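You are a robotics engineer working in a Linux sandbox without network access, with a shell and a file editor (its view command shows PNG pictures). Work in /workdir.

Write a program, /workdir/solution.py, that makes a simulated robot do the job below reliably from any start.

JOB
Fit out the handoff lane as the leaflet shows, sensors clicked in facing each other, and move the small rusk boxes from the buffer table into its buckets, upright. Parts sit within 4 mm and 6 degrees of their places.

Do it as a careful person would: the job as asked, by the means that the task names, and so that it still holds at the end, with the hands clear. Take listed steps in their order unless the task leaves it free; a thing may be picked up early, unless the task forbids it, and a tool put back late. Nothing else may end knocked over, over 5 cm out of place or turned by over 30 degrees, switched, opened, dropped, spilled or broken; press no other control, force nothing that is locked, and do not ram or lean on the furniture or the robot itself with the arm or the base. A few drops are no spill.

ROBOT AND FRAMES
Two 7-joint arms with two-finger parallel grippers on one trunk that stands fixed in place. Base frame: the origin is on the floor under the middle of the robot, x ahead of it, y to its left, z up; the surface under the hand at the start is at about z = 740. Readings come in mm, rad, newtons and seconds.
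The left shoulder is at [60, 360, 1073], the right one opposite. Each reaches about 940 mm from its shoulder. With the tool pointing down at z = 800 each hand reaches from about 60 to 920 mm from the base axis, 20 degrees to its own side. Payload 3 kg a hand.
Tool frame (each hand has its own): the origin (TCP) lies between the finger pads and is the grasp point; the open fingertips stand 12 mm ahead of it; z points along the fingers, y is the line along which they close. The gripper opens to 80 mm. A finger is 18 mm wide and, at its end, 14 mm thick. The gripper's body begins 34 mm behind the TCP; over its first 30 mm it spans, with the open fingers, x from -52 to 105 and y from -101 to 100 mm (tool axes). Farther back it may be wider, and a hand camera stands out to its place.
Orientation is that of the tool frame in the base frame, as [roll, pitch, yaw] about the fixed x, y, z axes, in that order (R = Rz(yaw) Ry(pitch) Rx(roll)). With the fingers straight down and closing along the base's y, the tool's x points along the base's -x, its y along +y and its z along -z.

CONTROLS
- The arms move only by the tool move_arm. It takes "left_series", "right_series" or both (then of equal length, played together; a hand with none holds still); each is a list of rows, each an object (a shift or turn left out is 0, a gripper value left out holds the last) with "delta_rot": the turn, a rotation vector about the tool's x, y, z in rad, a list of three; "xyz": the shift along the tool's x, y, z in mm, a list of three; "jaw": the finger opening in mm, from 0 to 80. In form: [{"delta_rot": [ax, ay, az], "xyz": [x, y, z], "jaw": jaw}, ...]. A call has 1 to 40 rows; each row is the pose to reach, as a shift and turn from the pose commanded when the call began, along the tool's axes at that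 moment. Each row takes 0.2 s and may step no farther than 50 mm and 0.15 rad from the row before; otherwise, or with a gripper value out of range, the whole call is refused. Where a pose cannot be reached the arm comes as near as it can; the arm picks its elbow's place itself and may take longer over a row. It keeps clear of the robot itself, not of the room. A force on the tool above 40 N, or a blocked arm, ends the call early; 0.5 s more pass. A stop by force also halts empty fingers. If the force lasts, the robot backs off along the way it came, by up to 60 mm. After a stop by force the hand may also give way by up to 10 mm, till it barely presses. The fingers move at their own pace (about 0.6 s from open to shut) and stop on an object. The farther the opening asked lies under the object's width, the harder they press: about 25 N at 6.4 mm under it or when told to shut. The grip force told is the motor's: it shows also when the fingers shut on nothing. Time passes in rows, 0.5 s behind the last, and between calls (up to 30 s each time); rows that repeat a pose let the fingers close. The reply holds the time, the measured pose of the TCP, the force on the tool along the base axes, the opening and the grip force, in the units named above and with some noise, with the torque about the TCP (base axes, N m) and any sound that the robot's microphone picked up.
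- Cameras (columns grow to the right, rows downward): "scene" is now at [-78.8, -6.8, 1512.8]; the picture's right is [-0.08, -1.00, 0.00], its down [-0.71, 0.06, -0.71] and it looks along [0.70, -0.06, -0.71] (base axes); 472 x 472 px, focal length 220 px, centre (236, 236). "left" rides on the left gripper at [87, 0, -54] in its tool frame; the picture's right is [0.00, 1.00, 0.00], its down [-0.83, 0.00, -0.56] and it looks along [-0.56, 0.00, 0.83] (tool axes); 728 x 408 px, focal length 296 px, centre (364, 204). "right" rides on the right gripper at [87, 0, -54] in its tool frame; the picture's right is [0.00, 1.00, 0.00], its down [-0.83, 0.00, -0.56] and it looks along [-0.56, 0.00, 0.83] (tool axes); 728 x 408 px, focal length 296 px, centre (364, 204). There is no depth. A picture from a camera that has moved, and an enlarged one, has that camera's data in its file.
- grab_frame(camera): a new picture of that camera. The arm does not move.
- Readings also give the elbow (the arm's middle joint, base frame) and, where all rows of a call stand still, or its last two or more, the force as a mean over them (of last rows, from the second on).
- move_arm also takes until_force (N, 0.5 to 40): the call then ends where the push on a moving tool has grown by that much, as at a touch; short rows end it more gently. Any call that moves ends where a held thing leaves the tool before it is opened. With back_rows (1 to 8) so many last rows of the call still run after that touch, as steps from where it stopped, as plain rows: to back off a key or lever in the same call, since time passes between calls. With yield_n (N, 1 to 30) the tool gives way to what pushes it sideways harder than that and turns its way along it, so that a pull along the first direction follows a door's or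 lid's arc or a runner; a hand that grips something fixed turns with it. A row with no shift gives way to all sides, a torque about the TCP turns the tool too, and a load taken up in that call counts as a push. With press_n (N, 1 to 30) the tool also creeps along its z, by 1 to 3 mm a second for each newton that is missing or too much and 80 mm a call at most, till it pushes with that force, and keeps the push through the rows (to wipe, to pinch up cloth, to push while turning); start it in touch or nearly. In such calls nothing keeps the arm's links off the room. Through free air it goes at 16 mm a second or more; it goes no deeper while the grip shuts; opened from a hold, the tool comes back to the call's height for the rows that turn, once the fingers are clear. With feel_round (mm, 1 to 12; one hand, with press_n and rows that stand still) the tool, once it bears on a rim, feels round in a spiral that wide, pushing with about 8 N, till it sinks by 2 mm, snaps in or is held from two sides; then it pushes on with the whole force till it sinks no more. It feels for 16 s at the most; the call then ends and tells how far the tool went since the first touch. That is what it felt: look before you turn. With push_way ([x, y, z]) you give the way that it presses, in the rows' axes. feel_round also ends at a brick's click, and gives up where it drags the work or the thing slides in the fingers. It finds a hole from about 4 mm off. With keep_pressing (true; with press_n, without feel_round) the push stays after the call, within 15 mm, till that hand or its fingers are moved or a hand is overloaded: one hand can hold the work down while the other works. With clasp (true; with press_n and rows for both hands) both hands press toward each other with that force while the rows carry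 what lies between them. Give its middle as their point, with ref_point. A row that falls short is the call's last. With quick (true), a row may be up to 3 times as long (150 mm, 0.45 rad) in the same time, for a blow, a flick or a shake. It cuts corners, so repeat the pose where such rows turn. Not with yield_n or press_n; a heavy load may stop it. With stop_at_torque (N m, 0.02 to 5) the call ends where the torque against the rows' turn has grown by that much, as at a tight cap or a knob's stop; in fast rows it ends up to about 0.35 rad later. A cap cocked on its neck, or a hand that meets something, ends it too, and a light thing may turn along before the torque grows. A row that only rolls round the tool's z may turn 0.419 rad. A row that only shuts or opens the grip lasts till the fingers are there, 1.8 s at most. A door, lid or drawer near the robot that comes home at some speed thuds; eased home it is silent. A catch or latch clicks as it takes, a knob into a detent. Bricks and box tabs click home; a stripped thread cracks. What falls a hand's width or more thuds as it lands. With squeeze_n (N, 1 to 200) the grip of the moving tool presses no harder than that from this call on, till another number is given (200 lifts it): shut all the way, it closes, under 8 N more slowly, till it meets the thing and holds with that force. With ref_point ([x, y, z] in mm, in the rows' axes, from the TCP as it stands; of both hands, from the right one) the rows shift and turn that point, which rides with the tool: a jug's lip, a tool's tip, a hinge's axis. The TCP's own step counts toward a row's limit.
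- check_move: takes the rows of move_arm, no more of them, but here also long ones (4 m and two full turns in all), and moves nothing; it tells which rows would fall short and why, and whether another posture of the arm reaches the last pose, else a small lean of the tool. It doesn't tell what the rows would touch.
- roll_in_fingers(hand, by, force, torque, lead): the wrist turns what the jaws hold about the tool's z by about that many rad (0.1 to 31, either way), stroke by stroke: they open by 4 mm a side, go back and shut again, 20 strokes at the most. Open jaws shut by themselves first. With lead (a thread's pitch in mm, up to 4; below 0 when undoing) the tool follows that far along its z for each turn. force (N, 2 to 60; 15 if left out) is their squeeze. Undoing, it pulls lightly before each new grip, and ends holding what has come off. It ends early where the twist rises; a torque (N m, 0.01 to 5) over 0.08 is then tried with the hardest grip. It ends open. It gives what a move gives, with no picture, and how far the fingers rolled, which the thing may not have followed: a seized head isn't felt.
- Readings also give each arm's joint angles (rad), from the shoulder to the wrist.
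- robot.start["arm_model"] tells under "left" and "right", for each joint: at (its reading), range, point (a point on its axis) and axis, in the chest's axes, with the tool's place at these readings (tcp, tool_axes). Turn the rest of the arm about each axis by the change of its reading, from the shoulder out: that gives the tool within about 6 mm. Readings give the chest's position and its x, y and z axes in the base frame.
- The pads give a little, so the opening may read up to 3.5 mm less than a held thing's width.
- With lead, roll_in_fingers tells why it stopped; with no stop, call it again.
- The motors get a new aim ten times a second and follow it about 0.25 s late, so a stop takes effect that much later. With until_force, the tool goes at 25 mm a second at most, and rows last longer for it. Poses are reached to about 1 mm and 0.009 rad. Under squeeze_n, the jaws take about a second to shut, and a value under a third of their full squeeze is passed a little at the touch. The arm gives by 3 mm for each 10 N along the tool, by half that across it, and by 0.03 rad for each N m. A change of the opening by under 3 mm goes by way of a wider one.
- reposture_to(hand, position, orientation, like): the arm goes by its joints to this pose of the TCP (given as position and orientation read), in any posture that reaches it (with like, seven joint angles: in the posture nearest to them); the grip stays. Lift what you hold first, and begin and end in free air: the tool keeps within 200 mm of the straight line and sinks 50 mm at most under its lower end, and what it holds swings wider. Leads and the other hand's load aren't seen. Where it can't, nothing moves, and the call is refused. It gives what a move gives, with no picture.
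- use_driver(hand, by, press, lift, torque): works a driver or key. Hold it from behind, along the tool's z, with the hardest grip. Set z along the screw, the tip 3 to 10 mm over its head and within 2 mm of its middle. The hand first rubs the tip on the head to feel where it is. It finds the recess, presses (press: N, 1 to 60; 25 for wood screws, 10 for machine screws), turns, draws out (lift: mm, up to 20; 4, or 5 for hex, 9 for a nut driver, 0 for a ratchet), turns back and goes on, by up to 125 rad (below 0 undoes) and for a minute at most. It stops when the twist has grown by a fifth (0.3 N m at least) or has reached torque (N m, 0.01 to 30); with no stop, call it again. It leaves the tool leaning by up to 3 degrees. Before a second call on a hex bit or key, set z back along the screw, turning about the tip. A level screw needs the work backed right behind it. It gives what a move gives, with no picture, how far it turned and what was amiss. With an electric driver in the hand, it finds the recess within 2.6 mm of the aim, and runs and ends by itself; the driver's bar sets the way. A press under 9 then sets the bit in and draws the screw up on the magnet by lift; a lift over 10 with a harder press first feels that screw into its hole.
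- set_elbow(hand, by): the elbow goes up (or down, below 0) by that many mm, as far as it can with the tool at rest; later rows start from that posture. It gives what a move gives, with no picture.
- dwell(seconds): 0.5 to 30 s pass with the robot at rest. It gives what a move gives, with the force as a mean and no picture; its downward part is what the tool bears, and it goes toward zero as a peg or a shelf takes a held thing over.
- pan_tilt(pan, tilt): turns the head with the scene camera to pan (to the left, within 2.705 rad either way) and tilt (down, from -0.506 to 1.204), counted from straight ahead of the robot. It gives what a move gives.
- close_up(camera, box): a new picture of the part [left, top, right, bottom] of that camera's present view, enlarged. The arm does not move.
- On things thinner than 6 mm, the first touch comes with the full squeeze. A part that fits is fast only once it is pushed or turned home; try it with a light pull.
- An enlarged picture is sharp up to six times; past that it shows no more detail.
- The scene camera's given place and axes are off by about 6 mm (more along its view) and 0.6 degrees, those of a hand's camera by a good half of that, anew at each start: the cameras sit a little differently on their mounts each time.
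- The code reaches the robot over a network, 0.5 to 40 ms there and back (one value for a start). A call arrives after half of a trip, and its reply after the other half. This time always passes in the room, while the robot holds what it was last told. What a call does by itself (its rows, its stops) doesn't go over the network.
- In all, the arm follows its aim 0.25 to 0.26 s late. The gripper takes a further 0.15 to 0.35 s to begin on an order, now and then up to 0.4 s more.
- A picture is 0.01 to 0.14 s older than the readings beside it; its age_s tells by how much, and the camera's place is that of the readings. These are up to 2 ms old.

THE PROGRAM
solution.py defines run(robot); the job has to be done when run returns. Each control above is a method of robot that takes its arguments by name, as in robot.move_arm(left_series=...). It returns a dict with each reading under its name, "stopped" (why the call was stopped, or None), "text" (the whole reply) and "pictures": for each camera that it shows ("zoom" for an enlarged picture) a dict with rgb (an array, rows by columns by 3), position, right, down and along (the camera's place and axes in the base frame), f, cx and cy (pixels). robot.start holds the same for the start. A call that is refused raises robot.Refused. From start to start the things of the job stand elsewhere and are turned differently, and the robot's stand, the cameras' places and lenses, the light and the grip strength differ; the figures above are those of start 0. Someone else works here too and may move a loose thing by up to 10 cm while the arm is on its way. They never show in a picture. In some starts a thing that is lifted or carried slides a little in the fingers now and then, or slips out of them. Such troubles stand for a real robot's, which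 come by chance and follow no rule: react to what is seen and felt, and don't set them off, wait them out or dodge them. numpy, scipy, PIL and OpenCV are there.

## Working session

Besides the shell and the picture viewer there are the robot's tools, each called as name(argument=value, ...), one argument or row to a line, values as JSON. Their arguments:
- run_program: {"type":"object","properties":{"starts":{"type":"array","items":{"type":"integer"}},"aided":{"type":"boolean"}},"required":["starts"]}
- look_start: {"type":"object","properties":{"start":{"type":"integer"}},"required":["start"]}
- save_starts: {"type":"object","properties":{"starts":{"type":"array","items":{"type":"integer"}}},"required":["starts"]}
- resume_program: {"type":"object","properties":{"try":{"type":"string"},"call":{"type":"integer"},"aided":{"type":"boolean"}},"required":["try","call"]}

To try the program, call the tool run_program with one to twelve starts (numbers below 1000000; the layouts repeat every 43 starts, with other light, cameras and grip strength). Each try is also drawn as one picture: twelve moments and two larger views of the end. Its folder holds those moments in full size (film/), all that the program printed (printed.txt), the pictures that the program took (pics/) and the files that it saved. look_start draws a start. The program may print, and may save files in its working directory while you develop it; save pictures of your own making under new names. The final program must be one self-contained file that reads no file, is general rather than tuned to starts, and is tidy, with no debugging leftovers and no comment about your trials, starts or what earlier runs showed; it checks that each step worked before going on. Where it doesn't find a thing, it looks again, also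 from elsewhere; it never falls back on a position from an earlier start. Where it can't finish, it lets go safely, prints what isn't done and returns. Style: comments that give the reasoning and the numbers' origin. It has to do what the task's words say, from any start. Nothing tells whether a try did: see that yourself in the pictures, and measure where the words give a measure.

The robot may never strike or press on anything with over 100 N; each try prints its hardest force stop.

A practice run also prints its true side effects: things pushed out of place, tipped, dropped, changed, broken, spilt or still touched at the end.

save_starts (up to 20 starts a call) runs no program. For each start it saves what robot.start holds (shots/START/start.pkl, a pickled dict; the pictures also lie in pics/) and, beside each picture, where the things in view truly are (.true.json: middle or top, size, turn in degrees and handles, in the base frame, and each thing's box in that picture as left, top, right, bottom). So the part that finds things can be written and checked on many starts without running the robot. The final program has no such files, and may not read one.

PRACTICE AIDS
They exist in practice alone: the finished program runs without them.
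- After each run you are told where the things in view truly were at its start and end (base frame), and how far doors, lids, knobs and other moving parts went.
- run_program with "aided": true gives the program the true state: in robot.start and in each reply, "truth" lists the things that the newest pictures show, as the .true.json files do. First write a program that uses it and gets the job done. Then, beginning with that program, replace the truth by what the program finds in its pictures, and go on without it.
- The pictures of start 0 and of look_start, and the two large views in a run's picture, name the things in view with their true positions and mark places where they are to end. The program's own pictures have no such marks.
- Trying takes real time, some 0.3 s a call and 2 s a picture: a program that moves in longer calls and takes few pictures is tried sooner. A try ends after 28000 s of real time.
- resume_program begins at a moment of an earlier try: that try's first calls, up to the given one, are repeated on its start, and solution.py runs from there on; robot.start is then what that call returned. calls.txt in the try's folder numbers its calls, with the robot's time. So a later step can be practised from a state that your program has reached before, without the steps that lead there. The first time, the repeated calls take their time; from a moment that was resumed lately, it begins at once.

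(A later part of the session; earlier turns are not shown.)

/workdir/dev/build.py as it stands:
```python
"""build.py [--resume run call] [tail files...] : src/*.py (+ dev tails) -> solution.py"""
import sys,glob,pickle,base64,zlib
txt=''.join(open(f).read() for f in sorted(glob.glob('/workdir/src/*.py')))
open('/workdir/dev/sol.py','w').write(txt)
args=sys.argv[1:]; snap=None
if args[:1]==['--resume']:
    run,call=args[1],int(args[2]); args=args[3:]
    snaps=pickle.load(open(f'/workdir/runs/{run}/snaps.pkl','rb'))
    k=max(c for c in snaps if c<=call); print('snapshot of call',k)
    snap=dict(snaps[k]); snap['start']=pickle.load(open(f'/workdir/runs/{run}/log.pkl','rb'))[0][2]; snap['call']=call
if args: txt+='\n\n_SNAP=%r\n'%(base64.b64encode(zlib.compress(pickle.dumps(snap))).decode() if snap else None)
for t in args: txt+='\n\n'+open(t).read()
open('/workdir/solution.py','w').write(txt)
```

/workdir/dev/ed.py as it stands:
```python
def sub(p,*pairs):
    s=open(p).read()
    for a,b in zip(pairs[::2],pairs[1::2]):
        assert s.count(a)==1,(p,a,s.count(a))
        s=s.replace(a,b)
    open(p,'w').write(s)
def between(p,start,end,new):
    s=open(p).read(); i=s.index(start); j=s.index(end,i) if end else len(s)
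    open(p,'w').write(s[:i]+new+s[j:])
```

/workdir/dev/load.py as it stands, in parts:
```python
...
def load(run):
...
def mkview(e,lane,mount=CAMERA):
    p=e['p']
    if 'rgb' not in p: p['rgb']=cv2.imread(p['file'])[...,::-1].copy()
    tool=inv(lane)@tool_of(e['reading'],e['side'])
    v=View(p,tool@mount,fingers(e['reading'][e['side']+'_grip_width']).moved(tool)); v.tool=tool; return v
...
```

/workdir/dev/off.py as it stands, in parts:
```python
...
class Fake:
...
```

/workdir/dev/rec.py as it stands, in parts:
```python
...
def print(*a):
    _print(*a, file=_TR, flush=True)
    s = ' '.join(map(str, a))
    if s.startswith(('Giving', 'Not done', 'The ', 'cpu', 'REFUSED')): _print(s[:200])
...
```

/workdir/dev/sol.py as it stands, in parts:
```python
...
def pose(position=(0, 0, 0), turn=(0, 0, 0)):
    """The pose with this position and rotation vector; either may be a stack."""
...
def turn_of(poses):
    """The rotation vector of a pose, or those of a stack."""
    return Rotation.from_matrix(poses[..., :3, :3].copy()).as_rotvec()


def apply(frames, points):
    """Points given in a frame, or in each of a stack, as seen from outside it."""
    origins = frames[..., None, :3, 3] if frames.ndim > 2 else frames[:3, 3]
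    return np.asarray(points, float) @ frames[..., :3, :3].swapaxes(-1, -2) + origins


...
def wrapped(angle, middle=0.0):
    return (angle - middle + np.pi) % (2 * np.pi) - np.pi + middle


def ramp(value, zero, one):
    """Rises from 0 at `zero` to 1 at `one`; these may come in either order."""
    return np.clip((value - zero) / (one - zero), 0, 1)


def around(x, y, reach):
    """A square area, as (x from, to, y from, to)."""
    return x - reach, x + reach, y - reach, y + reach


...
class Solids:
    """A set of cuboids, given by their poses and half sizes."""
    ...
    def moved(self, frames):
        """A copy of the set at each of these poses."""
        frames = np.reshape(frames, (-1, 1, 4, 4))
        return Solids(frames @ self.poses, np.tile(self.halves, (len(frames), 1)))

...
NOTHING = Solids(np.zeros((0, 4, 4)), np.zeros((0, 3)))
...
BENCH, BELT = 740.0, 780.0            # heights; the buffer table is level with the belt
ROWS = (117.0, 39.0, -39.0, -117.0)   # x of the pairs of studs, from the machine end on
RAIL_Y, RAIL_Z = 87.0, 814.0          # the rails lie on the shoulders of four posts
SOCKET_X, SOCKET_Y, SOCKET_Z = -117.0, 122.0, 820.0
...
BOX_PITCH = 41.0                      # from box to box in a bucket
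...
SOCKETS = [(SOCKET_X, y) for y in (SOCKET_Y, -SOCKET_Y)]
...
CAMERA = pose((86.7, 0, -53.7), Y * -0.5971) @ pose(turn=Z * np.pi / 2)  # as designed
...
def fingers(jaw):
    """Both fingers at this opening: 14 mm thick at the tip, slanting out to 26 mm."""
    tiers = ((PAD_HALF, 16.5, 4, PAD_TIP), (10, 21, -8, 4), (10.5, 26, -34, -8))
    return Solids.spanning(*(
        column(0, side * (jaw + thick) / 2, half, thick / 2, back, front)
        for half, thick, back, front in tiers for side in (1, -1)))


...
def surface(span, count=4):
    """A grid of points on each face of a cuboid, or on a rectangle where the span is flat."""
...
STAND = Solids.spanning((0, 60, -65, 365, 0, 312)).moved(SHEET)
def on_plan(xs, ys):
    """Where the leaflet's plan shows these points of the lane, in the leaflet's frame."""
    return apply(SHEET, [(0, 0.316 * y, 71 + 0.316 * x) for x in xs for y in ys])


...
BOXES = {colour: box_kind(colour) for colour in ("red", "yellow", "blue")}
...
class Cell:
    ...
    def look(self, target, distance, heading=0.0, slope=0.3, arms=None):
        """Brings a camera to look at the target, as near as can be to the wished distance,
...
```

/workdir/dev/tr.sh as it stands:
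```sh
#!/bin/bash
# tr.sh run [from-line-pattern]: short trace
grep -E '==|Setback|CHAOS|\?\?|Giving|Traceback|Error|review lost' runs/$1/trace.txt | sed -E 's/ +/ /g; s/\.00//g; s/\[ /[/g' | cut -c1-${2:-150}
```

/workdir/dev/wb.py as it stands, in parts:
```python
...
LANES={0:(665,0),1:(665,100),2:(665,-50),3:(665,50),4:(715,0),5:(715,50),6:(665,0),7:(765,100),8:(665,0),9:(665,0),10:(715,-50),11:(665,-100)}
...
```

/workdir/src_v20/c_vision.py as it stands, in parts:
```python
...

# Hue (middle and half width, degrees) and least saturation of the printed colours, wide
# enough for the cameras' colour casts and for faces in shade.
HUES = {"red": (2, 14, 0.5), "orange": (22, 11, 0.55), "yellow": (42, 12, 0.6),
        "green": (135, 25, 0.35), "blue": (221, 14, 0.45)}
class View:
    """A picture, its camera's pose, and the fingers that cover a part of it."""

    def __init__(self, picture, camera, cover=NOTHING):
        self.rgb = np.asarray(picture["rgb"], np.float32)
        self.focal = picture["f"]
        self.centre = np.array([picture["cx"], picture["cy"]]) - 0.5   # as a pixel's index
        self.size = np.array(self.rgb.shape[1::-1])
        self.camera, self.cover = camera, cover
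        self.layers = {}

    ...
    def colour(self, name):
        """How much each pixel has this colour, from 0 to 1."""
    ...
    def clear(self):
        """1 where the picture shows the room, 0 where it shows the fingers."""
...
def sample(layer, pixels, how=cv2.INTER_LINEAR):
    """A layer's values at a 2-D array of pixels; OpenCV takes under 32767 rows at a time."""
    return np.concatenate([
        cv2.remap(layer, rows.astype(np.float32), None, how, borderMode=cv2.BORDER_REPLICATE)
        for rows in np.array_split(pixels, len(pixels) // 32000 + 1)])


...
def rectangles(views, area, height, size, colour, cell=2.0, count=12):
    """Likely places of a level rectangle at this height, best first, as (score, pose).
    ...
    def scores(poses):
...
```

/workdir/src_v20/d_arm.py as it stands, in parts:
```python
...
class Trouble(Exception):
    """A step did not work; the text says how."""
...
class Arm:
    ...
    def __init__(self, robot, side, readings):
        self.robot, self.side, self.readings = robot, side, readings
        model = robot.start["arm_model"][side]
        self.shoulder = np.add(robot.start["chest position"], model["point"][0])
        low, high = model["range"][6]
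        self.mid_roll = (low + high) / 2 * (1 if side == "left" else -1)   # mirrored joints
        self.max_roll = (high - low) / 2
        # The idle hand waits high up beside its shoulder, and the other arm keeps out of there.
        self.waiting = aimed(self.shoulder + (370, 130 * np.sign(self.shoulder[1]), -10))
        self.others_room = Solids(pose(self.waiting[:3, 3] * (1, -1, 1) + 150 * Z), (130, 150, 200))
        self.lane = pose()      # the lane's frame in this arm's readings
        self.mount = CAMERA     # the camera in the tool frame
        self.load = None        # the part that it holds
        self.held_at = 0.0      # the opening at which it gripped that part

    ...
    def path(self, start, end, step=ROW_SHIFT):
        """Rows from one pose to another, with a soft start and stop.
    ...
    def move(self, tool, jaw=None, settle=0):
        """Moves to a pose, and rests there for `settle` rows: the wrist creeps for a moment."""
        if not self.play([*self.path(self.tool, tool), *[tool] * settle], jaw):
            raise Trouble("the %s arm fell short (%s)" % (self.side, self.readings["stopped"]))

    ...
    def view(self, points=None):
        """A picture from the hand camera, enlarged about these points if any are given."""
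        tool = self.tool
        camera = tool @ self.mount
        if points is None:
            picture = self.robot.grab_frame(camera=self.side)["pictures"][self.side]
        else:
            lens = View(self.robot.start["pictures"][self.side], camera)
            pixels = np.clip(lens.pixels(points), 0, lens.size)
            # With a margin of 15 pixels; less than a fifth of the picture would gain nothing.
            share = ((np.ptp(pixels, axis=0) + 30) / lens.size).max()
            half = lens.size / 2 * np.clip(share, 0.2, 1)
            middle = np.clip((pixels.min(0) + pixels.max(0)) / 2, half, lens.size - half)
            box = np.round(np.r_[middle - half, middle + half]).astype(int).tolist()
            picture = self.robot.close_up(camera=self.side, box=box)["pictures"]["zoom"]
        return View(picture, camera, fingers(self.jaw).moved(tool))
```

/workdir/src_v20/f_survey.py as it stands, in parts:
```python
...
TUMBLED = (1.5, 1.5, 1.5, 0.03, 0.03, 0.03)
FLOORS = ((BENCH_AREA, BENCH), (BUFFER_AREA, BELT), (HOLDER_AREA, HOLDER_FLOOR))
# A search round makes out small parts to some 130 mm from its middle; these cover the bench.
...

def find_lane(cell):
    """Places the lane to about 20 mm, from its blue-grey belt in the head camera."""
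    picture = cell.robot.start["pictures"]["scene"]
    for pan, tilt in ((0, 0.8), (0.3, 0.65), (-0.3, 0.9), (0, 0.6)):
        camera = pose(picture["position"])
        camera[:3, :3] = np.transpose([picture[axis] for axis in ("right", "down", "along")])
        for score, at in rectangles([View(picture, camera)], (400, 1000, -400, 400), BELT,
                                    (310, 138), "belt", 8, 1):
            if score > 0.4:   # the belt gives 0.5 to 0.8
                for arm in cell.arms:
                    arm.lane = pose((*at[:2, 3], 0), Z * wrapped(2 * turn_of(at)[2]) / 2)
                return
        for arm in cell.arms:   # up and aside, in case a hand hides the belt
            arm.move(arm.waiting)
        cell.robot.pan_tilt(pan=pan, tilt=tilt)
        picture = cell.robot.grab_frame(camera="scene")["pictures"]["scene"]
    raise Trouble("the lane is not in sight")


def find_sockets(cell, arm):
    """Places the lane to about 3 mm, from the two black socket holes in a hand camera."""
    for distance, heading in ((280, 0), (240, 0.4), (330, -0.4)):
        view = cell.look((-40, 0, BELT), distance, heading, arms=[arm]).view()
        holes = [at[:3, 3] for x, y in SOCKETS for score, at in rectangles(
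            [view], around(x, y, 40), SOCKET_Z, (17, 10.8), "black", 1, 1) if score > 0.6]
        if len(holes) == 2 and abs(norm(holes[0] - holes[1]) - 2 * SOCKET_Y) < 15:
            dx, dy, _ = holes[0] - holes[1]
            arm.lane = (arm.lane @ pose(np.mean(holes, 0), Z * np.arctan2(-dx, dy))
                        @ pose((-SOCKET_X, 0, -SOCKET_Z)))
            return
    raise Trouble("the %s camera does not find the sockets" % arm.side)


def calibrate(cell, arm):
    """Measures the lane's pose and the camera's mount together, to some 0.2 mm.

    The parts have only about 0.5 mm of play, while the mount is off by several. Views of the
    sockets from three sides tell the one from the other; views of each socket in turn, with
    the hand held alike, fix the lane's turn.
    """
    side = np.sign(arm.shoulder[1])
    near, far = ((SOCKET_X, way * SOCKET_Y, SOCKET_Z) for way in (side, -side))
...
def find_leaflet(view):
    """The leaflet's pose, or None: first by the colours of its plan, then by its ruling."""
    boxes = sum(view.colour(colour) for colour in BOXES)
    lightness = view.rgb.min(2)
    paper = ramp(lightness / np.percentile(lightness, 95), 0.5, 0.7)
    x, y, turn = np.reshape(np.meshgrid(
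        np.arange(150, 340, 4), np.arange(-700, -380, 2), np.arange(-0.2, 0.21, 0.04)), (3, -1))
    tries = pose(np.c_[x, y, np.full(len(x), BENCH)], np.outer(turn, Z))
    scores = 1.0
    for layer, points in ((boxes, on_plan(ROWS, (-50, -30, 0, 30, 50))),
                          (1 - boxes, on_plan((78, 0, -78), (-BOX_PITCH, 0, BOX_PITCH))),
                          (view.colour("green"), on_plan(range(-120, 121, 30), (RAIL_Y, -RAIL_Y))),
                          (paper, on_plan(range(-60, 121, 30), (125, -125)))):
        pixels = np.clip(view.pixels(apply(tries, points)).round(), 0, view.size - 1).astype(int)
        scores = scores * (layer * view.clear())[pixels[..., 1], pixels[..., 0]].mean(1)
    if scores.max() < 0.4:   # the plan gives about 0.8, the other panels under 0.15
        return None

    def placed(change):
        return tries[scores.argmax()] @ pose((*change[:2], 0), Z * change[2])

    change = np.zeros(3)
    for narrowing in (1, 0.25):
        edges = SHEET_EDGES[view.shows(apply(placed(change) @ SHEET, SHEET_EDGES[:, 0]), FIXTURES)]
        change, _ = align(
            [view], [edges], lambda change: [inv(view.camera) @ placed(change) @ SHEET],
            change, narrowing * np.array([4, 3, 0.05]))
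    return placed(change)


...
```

```bash
cd /workdir && cat > /tmp/e4.py <<'EOF'
import sys
sys.path.insert(0,'dev')
from ed import *
sub('src/c_vision.py',
'''# Hue (middle and half width, degrees) and least saturation of the printed colours, wide
# enough for the cameras' colour casts and for faces in shade.
''','''# Hue (middle and half width, degrees) and least saturation of the printed colours in a
# balanced picture, wide enough for faces in shade.
''',
'''    def __init__(self, picture, camera, cover=NOTHING):
        self.rgb = np.asarray(picture["rgb"], np.float32)
''','''    def __init__(self, picture, camera, cover=NOTHING, gains=1.0):
        self.rgb = np.asarray(picture["rgb"] * gains, np.float32)
''')
sub('src/d_arm.py',
'''        self.load = None        # the part that it holds
''','''        self.gains = 1.0        # by which the camera's red, green and blue are balanced
        self.load = None        # the part that it holds
''',
'''        return View(picture, camera, fingers(self.jaw).moved(tool))
''','''        return View(picture, camera, fingers(self.jaw).moved(tool), self.gains)
''')
between('src/f_survey.py','def find_lane(cell):','def calibrate(cell, arm):',
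'''def find_lane(cell):
    """Places the lane to about 20 mm, from its blue-grey belt in the head camera."""
    for arm in cell.arms:   # back and aside, so that they hide none of it
        arm.move(inv(arm.lane) @ arm.waiting)
        cell.parked.add(arm)
    for pan, tilt in ((0, 0.8), (0.3, 0.65), (-0.3, 0.9), (0, 0.6)):
        cell.robot.pan_tilt(pan=pan, tilt=tilt)
        picture = cell.robot.grab_frame(camera="scene")["pictures"]["scene"]
        camera = pose(picture["position"])
        camera[:3, :3] = np.transpose([picture[axis] for axis in ("right", "down", "along")])
        for score, at in rectangles([View(picture, camera)], (400, 1000, -400, 400), BELT,
                                    (310, 138), "belt", 8, 1):
            if score > 0.4:   # the belt gives 0.5 to 0.8
                for arm in cell.arms:
                    arm.lane = pose((*at[:2, 3], 0), Z * wrapped(2 * turn_of(at)[2]) / 2)
                return
    raise Trouble("the lane is not in sight")


def balance(arm):
    """Takes out the camera's brightness and cast, and the light's. The belt serves as a grey
    card, as it is matt and even; the steel round it mirrors the lamps."""
    view = arm.view()
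    belt = view.pixels(surface((-80, 60, -35, 35, BELT, BELT), 10))
    arm.gains = arm.gains * BELT_COLOUR / np.median(sample(view.rgb, belt[None])[0], axis=0)


def find_sockets(cell, arm):
    """Places the lane to about 3 mm, from the two black socket holes in a hand camera."""
    for distance, heading in ((280, 0), (240, 0.4), (330, -0.4)):
        balance(cell.look((-40, 0, BELT), distance, heading, arms=[arm]))
        view = arm.view()
        holes = [[at[:3, 3] for score, at in rectangles(
            [view], around(x, y, 75), SOCKET_Z, (17, 10.8), "black", 1, 3) if score > 0.55]
            for x, y in SOCKETS]
        for left, right in itertools.product(*holes):
            dx, dy, _ = left - right
            if abs(np.hypot(dx, dy) - 2 * SOCKET_Y) < 12:
                arm.lane = (arm.lane @ pose((left + right) / 2, Z * np.arctan2(-dx, dy))
                            @ pose((-SOCKET_X, 0, -SOCKET_Z)))
                return
    raise Trouble("the %s camera does not find the sockets" % arm.side)


''')
sub('src/f_survey.py',
'''FLOORS = (''','''BELT_COLOUR = np.array([60, 64, 69])   # as the hand cameras show it on average
FLOORS = (''',
'''                          (view.colour("green"), on_plan(range(-120, 121, 30), (RAIL_Y, -RAIL_Y))),
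''','''                          (1 - paper, on_plan(range(-120, 121, 30), (RAIL_Y, -RAIL_Y))),
''',
'''    if scores.max() < 0.4:   # the plan gives about 0.8, the other panels under 0.15
        return None

    def placed(change):
        return tries[scores.argmax()] @ pose((*change[:2], 0), Z * change[2])
''','''    if scores.max() < 0.7:   # the plan gives 0.9 or more, the other panels up to 0.6
        return None
    x, y, turn = (values[scores > 0.97 * scores.max()].mean() for values in (x, y, turn))

    def placed(change):
        return pose((x, y, BENCH), Z * turn) @ pose((*change[:2], 0), Z * change[2])
''')
EOF
python /tmp/e4.py && python dev/build.py && cd dev && cat > /tmp/t.py <<'EOF'
import sys; sys.path.insert(0,'/workdir/dev')
from wb import *
for d in sorted(glob.glob('/workdir/runs/024*')):
    run=os.path.basename(d); st=int(run.split('start')[1]); log,E=load(run); lane=pose((*LANES[st%43],0))
    line=run
    for side in('left','right'):
        es=[e for e in E if e['side']==side and e['p']['f']<400]
        if not es: continue
        v=mkview(es[0],lane); b=surface((-80,60,-35,35,BELT,BELT),10)
        g=BELT_COLOUR/np.median(sample(v.rgb,v.pixels(b)[None])[0],0); v.rgb*=g; t0=time.time()
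        for x,y in SOCKETS: line+=' %s'%[round(s,2) for s,at in rectangles([v],around(x,y,75),SOCKET_Z,(17,10.8),'black',1,3)]
    print(line,'%.1fs'%(time.time()-t0))
    if not es: continue
    es=[e for e in E if e['side']=='right']; k=[i for i,e in enumerate(es) if e['p']['f']<400][7]
    view=mkview(es[k],lane); view.rgb*=g
    boxes = sum(view.colour(colour) for colour in BOXES)
    lightness = view.rgb.min(2)
    paper = ramp(lightness / np.percentile(lightness, 95), 0.5, 0.7)
    x, y, turn = np.reshape(np.meshgrid(np.arange(150, 340, 4), np.arange(-700, -380, 2), np.arange(-0.2, 0.21, 0.04)), (3, -1))
    tries = pose(np.c_[x, y, np.full(len(x), BENCH)], np.outer(turn, Z)); S=[]
    for layer, points in ((boxes, on_plan(ROWS, (-50, -30, 0, 30, 50))),
                          (1 - boxes, on_plan((78, 0, -78), (-BOX_PITCH, 0, BOX_PITCH))),
                          (1-paper, on_plan(range(-120, 121, 30), (RAIL_Y, -RAIL_Y))),
                          (paper, on_plan(range(-60, 121, 30), (125, -125)))):
        pixels = np.clip(view.pixels(apply(tries, points)).round(), 0, view.size - 1).astype(int)
        S.append((layer * view.clear())[pixels[..., 1], pixels[..., 0]].mean(1))
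    S=np.array(S); s=S.prod(0); j=s.argmax(); far=np.hypot(x-x[j],y-y[j])>40; good=s>0.97*s.max()
    L=find_leaflet(view)
    print('     best %.2f'%s[j],S[:,j],'far %.2f'%s[far].max(),'plateau',np.array([[v[good].mean(),np.ptp(v[good])] for v in(x,y,turn)]).ravel(),'fit',L[:2,3],turn_of(L)[2].round(3))
    z=mkview(es[k+1],lane) if es[k+1]['p']['f']>400 else view
    if z is not view: z.rgb*=g
    share=lambda colour,x,y: sample(z.colour(colour), z.pixels(apply(L, on_plan(x + np.linspace(-10, 10, 5), y + np.linspace(-8, 8, 5))))[None]).mean()
    sh=np.array([[[share(c, x, y) for c in BOXES] for y in (BOX_PITCH, 0, -BOX_PITCH)] for x in ROWS])
    print('        min share %.2f second %.2f'%(sh.max(2).min(),np.sort(sh,2)[...,1].max()),'orange',np.array([share('orange',*s) for s in SOCKETS]),'red',np.array([share('red',*s) for s in SOCKETS]),'black',np.array([share('black',*s) for s in SOCKETS]))
EOF
python /tmp/t.py
```

```text
024_start172 [0.75, 0.34, 0.32] [0.76, 0.4, 0.31] [0.79, 0.31, 0.3] [0.78, 0.31, 0.29] 0.1s
     best 1.00 [1. 1. 1. 1.] far 0.52 plateau [ 224.5     4.   -528.      4.     -0.      0.12] fit [ 223.49 -533.17] -0.018
        min share 0.40 second 0.40 orange [0. 0.] red [0.14 0.  ] black [0.07 0.  ]
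024_start173 [0.8, 0.48, 0.36] [0.78, 0.31, 0.29] [0.77, 0.34, 0.34] [0.79, 0.34, 0.32] 0.1s
     best 1.00 [1. 1. 1. 1.] far 0.45 plateau [ 223.71    4.   -604.      4.     -0.02    0.04] fit [ 231.29 -608.17] 0.001
        min share 0.80 second 0.00 orange [0.   0.47] red [0.03 0.  ] black [0.22 0.  ]
024_start174 [0.78, 0.33, 0.32] [0.77, 0.3, 0.26] [0.8, 0.31, 0.29] [0.76, 0.3, 0.28] 0.2s
     best 1.00 [1. 1. 1. 1.] far 0.37 plateau [ 216.67    8.   -576.      4.     -0.01    0.12] fit [ 219.   -577.75] 0.012
        min share 1.00 second 0.00 orange [0.   0.63] red [0.22 0.  ] black [0.48 0.  ]
024_start175 [0.75, 0.36, 0.27] [0.79, 0.3, 0.27] [0.78, 0.33, 0.3] [0.77, 0.29, 0.28] 0.2s
     best 1.00 [1. 1. 1. 1.] far 0.53 plateau [ 223.2     8.   -587.8     6.      0.04    0.12] fit [ 224.5  -587.77] 0.048
        min share 1.00 second 0.00 orange [0.   0.54] red [0.13 0.  ] black [0.4 0. ]
024_start176 [0.79, 0.35, 0.3] [0.77, 0.28, 0.23] [0.74, 0.36, 0.32] [0.75, 0.34, 0.26] 0.1s
     best 1.00 [1. 1. 1. 1.] far 0.53 plateau [ 248.29    4.   -522.57    4.     -0.04    0.08] fit [ 243.77 -522.2 ] 0.009
        min share 0.93 second 0.00 orange [0.   0.48] red [0.14 0.  ] black [0. 0.]
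024_start177 [0.76, 0.4, 0.26] [0.77, 0.25, 0.24] 0.1s
024_start178 [0.78, 0.42, 0.28] [0.78, 0.32, 0.31] [0.79, 0.4, 0.39] [0.79, 0.3, 0.22] 0.1s
     best 1.00 [1. 1. 1. 1.] far 0.34 plateau [ 187.78    4.   -607.56    6.     -0.09    0.12] fit [ 189.92 -608.3 ] -0.079
        min share 1.00 second 0.00 orange [0.   0.58] red [0.12 0.  ] black [0.28 0.  ]
024_start180 [0.75, 0.32, 0.28] [0.76, 0.3, 0.25] [0.76, 0.34, 0.28] [0.77, 0.3, 0.29] 0.1s
     best 1.00 [1. 1. 1. 1.] far 0.39 plateau [ 224.18    4.   -577.27    6.     -0.06    0.12] fit [ 223.76 -577.44] -0.028
        min share 1.00 second 0.00 orange [0.   0.61] red [0.22 0.  ] black [0.62 0.  ]
024_start181 [0.79, 0.32, 0.32] [0.78, 0.32, 0.29] [0.78, 0.35, 0.34] [0.79, 0.28, 0.25] 0.1s
     best 1.00 [1. 1. 1. 1.] far 0.30 plateau [ 208.      4.   -574.      6.     -0.11    0.12] fit [ 210.9  -575.13] -0.095
        min share 1.00 second 0.00 orange [0.   0.65] red [0.24 0.  ] black [0.5 0. ]
024_start182 [0.79, 0.35, 0.27] [0.79, 0.3, 0.22] [0.76, 0.28, 0.25] [0.77, 0.32, 0.28] 0.1s
     best 1.00 [1. 1. 1. 1.] far 0.39 plateau [ 211.23    8.   -583.23    6.     -0.08    0.16] fit [ 212.28 -583.27] -0.066
        min share 1.00 second 0.00 orange [0.   0.51] red [0.14 0.  ] black [0.53 0.01]
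```

```bash
cd /workdir/dev && python - <<'EOF'
s=open('/tmp/t.py').read()
s=s.replace("    view=mkview(es[k],lane); view.rgb*=g","    m=pickle.load(open(d+'/snaps.pkl','rb')); mount=CAMERA\n    if m: m=m[min(m)]; lane,mount=m['lanes'][1],m['mounts'][1]; print('   was',(Solids(*m['stand']).poses[0]@inv(STAND.poses[0]))[:2,3])\n    view=mkview(es[k],lane,mount); view.rgb*=g").replace("mkview(es[k+1],lane)","mkview(es[k+1],lane,mount)")
open('/tmp/t.py','w').write(s)
EOF
python /tmp/t.py | grep -v "^024" | cut -c1-150
```

```text
   was [ 234.1 -534.6]
     best 1.00 [1. 1. 1. 1.] far 0.34 plateau [ 233.11    8.   -534.67    6.     -0.02    0.12] fit [ 234.14 -534.62] 0.001
        min share 1.00 second 0.00 orange [0.  0.6] red [0.19 0.  ] black [0.58 0.  ]
   was [ 223.12 -609.97]
     best 1.00 [1. 1. 1. 1.] far 0.39 plateau [ 220.29    4.   -608.57    4.     -0.02    0.12] fit [ 223.09 -609.94] 0.01
        min share 1.00 second 0.00 orange [0.   0.67] red [0.2 0. ] black [0.42 0.  ]
   was [ 220.97 -576.99]
     best 1.00 [1. 1. 1. 1.] far 0.40 plateau [ 218.67    8.   -575.67    4.     -0.02    0.04] fit [ 220.86 -576.8 ] 0.007
        min share 1.00 second 0.00 orange [0.   0.48] red [0.17 0.  ] black [0.46 0.02]
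   was [ 222.91 -588.21]
     best 1.00 [1. 1. 1. 1.] far 0.58 plateau [ 220.86    4.   -588.      4.      0.04    0.08] fit [ 222.99 -588.28] 0.049
        min share 1.00 second 0.00 orange [0.   0.59] red [0.15 0.  ] black [0.4 0. ]
     best 1.00 [1. 1. 1. 1.] far 0.53 plateau [ 248.29    4.   -522.57    4.     -0.04    0.08] fit [ 243.77 -522.2 ] 0.009
        min share 0.93 second 0.00 orange [0.   0.48] red [0.14 0.  ] black [0. 0.]
   was [ 191.65 -609.81]
     best 1.00 [1. 1. 1. 1.] far 0.51 plateau [ 188.      4.   -607.5     2.     -0.09    0.08] fit [ 191.69 -609.84] -0.077
        min share 1.00 second 0.00 orange [0.  0.6] red [0.18 0.  ] black [0.34 0.  ]
   was [ 227.48 -577.41]
     best 1.00 [1. 1. 1. 1.] far 0.42 plateau [ 224.      4.   -576.      4.     -0.04    0.16] fit [ 227.53 -577.44] -0.027
        min share 1.00 second 0.00 orange [0.  0.6] red [0.13 0.  ] black [0.49 0.  ]
   was [ 209.4  -577.57]
     best 1.00 [1. 1. 1. 1.] far 0.51 plateau [ 208.      4.   -577.      6.     -0.1     0.12] fit [ 209.41 -577.58] -0.094
        min share 1.00 second 0.00 orange [0.  0.6] red [0.2 0. ] black [0.58 0.  ]
   was [ 217.4  -584.99]
     best 1.00 [1. 1. 1. 1.] far 0.43 plateau [ 216.22    4.   -585.33    6.     -0.06    0.12] fit [ 217.36 -584.96] -0.068
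        min share 1.00 second 0.00 orange [0.   0.56] red [0.16 0.  ] black [0.53 0.01]
```

```bash
cd /workdir && dev/tr.sh 024_start173 150 | tail -42; echo; dev/tr.sh 024_start180 150 | tail -26 | cut -c1-150; for r in 172 173 174 175 178 180 181 182; do echo -n "$r: chaos $(grep -c CHAOS runs/024_start$r/trace.txt) "; grep Setback runs/024_start$r/trace.txt | sed -E 's/(red|yellow|blue) box|bucket|rail|eye|reflector/X/' | cut -c10-60 | sort | uniq -c | tr -s ' ' | tr '\n' ';'; echo; done
```

```text
[549] ?? search -120 -122 ['reflector']
 [566] ?? reflector at [-115 -121 829] up [-0.03 1 0.01]
[566] == reflector right reflector from [-114 -159 829] to [-117 -122 807] cost 7.7 w 36 lean 44 [-4 0 44]
[585] == right box of row 1 left yellow box from [33 391 780] to [117 -42 791] cost 3.7 w 40 lean 0 [-21 0 75]
Setback: the yellow box has slipped out
[593] ?? search 33 393 ['yellow box']
 [608] ?? yellow box at [-2 393 818] up [-0 -0 1]
[608] == right box of row 1 left yellow box from [-2 393 780] to [117 -42 791] cost 3.0 w 40 lean 15 [-5 0 65]
[627] == left box of row 1 left yellow box from [-26 247 780] to [117 42 791] cost 3.7 w 40 lean 8 [21 0 69]
[646] == middle box of row 1 left blue box from [122 395 780] to [117 0 791] cost 6.1 w 40 lean 0 [-14 0 75]
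[665] == right box of row 2 left blue box from [-119 229 780] to [39 -42 791] cost 0.6 w 40 lean 8 [0 0 65]
[673] CHAOS drop blue box [-53 114 955]
Setback: the blue box has slipped out
[676] ?? search 17 -2 ['blue box']
 [691] ?? blue box at [-3 128 778] up [0.03 -0.02 1]
[691] == right box of row 2 left blue box from [132 297 780] to [39 -42 791] cost 2.5 w 40 lean 7 [10 0 72]
[714] == left box of row 2 left red box from [41 227 780] to [39 42 791] cost 0.2 w 40 lean 0 [0 0 65]
[732] == middle box of row 2 left red box from [55 328 780] to [39 0 791] cost 2.6 w 48 lean 0 [0 0 75]
[751] == right box of row 3 left red box from [-122 392 780] to [-39 -42 791] cost 1.9 w 40 lean 8 [14 0 69]
[770] == left box of row 3 left yellow box from [127 228 780] to [-39 42 791] cost 0.3 w 40 lean 0 [0 0 65]
[792] == middle box of row 3 left blue box from [-134 321 780] to [-39 0 791] cost 3.3 w 48 lean 0 [0 0 75]
[799] CHAOS drop blue box [-86 159 956]
Setback: the blue box has slipped out
[802] ?? search -52 37 ['blue box']
 [817] ?? blue box at [-22 195 800] up [0.71 0.71 -0]
[817] == middle box of row 3 left blue box from [-48 168 800] to [-263 43 760] cost 14.2 w 48 lean 22 [0 6 56]
[835] == middle box of row 3 left blue box from [-3 129 740] to [-39 0 791] cost 7.7 w 48 lean 37 [0 14 78]
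Setback: the fingers did not close on the blue box
[844] ?? search 0 128 ['blue box']
 [860] ?? blue box at [-3 129 779] up [0.02 0 1]
[860] == middle box of row 3 right blue box from [-262 42 760] to [-39 0 791] cost 9.2 w 48 lean 53 [0 6 78]
Setback: the right arm fell short (None)
[870] ?? search -283 83 ['blue box']
Setback: the right arm fell short (None)
[872] ?? search -283 83 ['blue box']
Setback: the right arm fell short (None)
[873] ?? search -283 83 ['blue box']
Setback: the right arm fell short (None)
[874] ?? search -283 83 ['blue box']
Setback: the right arm fell short (None)
[875] ?? search -283 83 ['blue box']
Setback: the right arm fell short (None)

[299] CHAOS drop eye [-83 -41 899]
Setback: the eye has slipped out
[302] ?? search -109 81 ['eye']
 [318] ?? eye at [-36 6 802] up [-0.04 -1 -0.01]
[318] == eye right blue box from [-126 220 780] to aside cost 0.0 w 40 lean 0 [0 0 56]
[332] ?? search -291 70 ['blue box']
 [347] ?? blue box at [-291 68 778] up [-0 0 1]
[347] == eye left yellow box from [-45 222 780] to aside cost 0.0 w 40 lean 8 [0 0 56]
[364] ?? search -290 220 ['yellow box']
 [379] ?? yellow box at [-290 220 777] up [-0 0 1]
Setback: no grip takes the eye to its place
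[379] ?? search -37 7 ['eye']
 [393] ?? eye at [-36 7 802] up [-0.05 -1 -0]
Setback: no grip takes the eye to its place
[393] ?? search -36 7 ['eye']
 [408] ?? eye at [-36 6 801] up [-0.05 -1 0]
Setback: no grip takes the eye to its place
[408] ?? search -36 6 ['eye']
 [422] ?? eye at [-36 6 801] up [-0.05 -1 0]
Setback: no grip takes the eye to its place
[422] ?? search -36 6 ['eye']
 [436] ?? eye at [-36 7 801] up [-0.05 -1 0.01]
Setback: no grip takes the eye to its place
[436] ?? search -36 7 ['eye']
 [450] ?? eye at [-36 6 801] up [-0.05 -1 0]
Setback: no grip takes the eye to its place
172: chaos 9  5 a part is not where it was; 8 the X has slipped out; 2 the X is not in the fingers as it was; 2 the X is not where it was let go;
173: chaos 5  6 the X has slipped out; 1 the fingers did not close on the X; 6 the right arm fell short (None);
174: chaos 6  1 a part is not where it was; 9 the X has slipped out;
175: chaos 8  2 the X does not go in; 1 the X has slid too far in the fingers; 8 the X has slipped out;
178: chaos 6  1 a part is not where it was; 7 the X has slipped out; 1 the X is not in the fingers as it was; 1 the fingers met something near the X; 1 the right arm fell short (stopped in row 1 (right h;
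180: chaos 4  6 no grip takes the X to its place; 5 the X has slipped out;
181: chaos 9  9 the X has slipped out;
182: chaos 8  1 the X does not go in; 7 the X has slipped out;
```

```bash
cd /workdir/dev && cat > /tmp/t2.py <<'EOF'
import sys; sys.path.insert(0,'/workdir/dev')
from wb import *
D={(d['st'],d['side']):d for d in pickle.load(open('/tmp/wb.pkl','rb'))}
rows=[]
for (st,side),d in D.items():
    if st<12: continue
    im=np.asarray(Fake(st).start['pictures'][side]['rgb']).astype(np.float32).mean(2)
    hp=im-cv2.GaussianBlur(im,(0,0),1.5)
    loc=np.sqrt(cv2.blur(hp*hp,(15,15))); noise=np.percentile(loc,10)
    g=lambda s: np.hypot(*[cv2.Sobel(cv2.GaussianBlur(im,(0,0),s),-1,*o) for o in((1,0),(0,1))])
    sharp=np.percentile(g(0.4),99.5)/np.percentile(g(2.0),99.5)
    c=d['bench']
    rows.append((st,side=='right',np.log(c[0]/c[2]),np.log(c[1]**2/c[0]/c[2]),c[1],noise,sharp))
R=np.array(rows)
for k,n in enumerate(['warm','green','bright','noise','sharp'],2):
    o=np.argsort(R[:,k]); f=lambda ks:' '.join('%d%s:%.2f'%(R[i,0],'LR'[int(R[i,1])],R[i,k]) for i in ks)
    print(n,'median %.2f'%np.median(R[:,k]),'176R %.2f'%R[(R[:,0]==176)&(R[:,1]==1),k][0]); print('  low ',f(o[:7])); print('  high',f(o[::-1][:7]))
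EOF
python /tmp/t2.py
```

```text
warm median 0.15 176R 0.26
  low  352L:-0.08 350L:-0.00 268L:0.00 345L:0.01 349L:0.01 173L:0.02 178L:0.03
  high 303L:0.37 219R:0.35 303R:0.33 473R:0.31 218L:0.30 258R:0.27 309R:0.27
green median 0.06 176R 0.05
  low  219R:-0.03 218L:-0.03 267L:-0.02 304L:-0.02 220L:-0.02 261L:-0.01 175L:-0.00
  high 389L:0.17 181R:0.14 303L:0.14 264R:0.14 393R:0.13 301R:0.12 519L:0.12
bright median 115.07 176R 113.94
  low  266R:84.38 389L:88.94 177R:90.56 268R:91.00 435L:91.16 179R:91.88 354R:92.36
  high 352L:177.64 352R:160.37 481L:147.09 395L:146.48 175L:146.35 306L:145.74 307L:144.07
noise median 0.81 176R 0.70
  low  435L:0.62 259L:0.62 355L:0.64 179L:0.65 269L:0.66 312L:0.67 390L:0.67
  high 304R:1.18 389R:1.16 218R:1.16 473L:1.14 312R:1.13 475R:1.12 344L:1.12
sharp median 2.73 176R 2.02
  low  312L:2.00 480R:2.02 176R:2.02 474R:2.03 397R:2.04 259L:2.07 355L:2.07
  high 301L:3.93 258L:3.79 225L:3.71 265L:3.70 431L:3.70 354L:3.64 344L:3.63
```

```bash
cd /workdir && ls && wc -l src/*.py && ls runs | tail -30
```

```text
dev
pics
runs
shots
solution.py
src
src_v16
src_v18
src_v19
src_v20
start0
  153 src/a_geometry.py
  248 src/b_models.py
  364 src/c_vision.py
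  214 src/d_arm.py
  157 src/e_cell.py
  283 src/f_survey.py
  204 src/g_plan.py
  197 src/h_handle.py
   92 src/i_job.py
 1912 total
021_start91
021_start93
021_start95
021_start96
021_start97
022_start129
022_start130
022_start131
022_start132
022_start133
022_start134
022_start135
022_start136
022_start137
022_start138
022_start139
022_start140
023_start132
023_start136
023_start138
024_start172
024_start173
024_start174
024_start175
024_start176
024_start177
024_start178
024_start180
024_start181
024_start182
```

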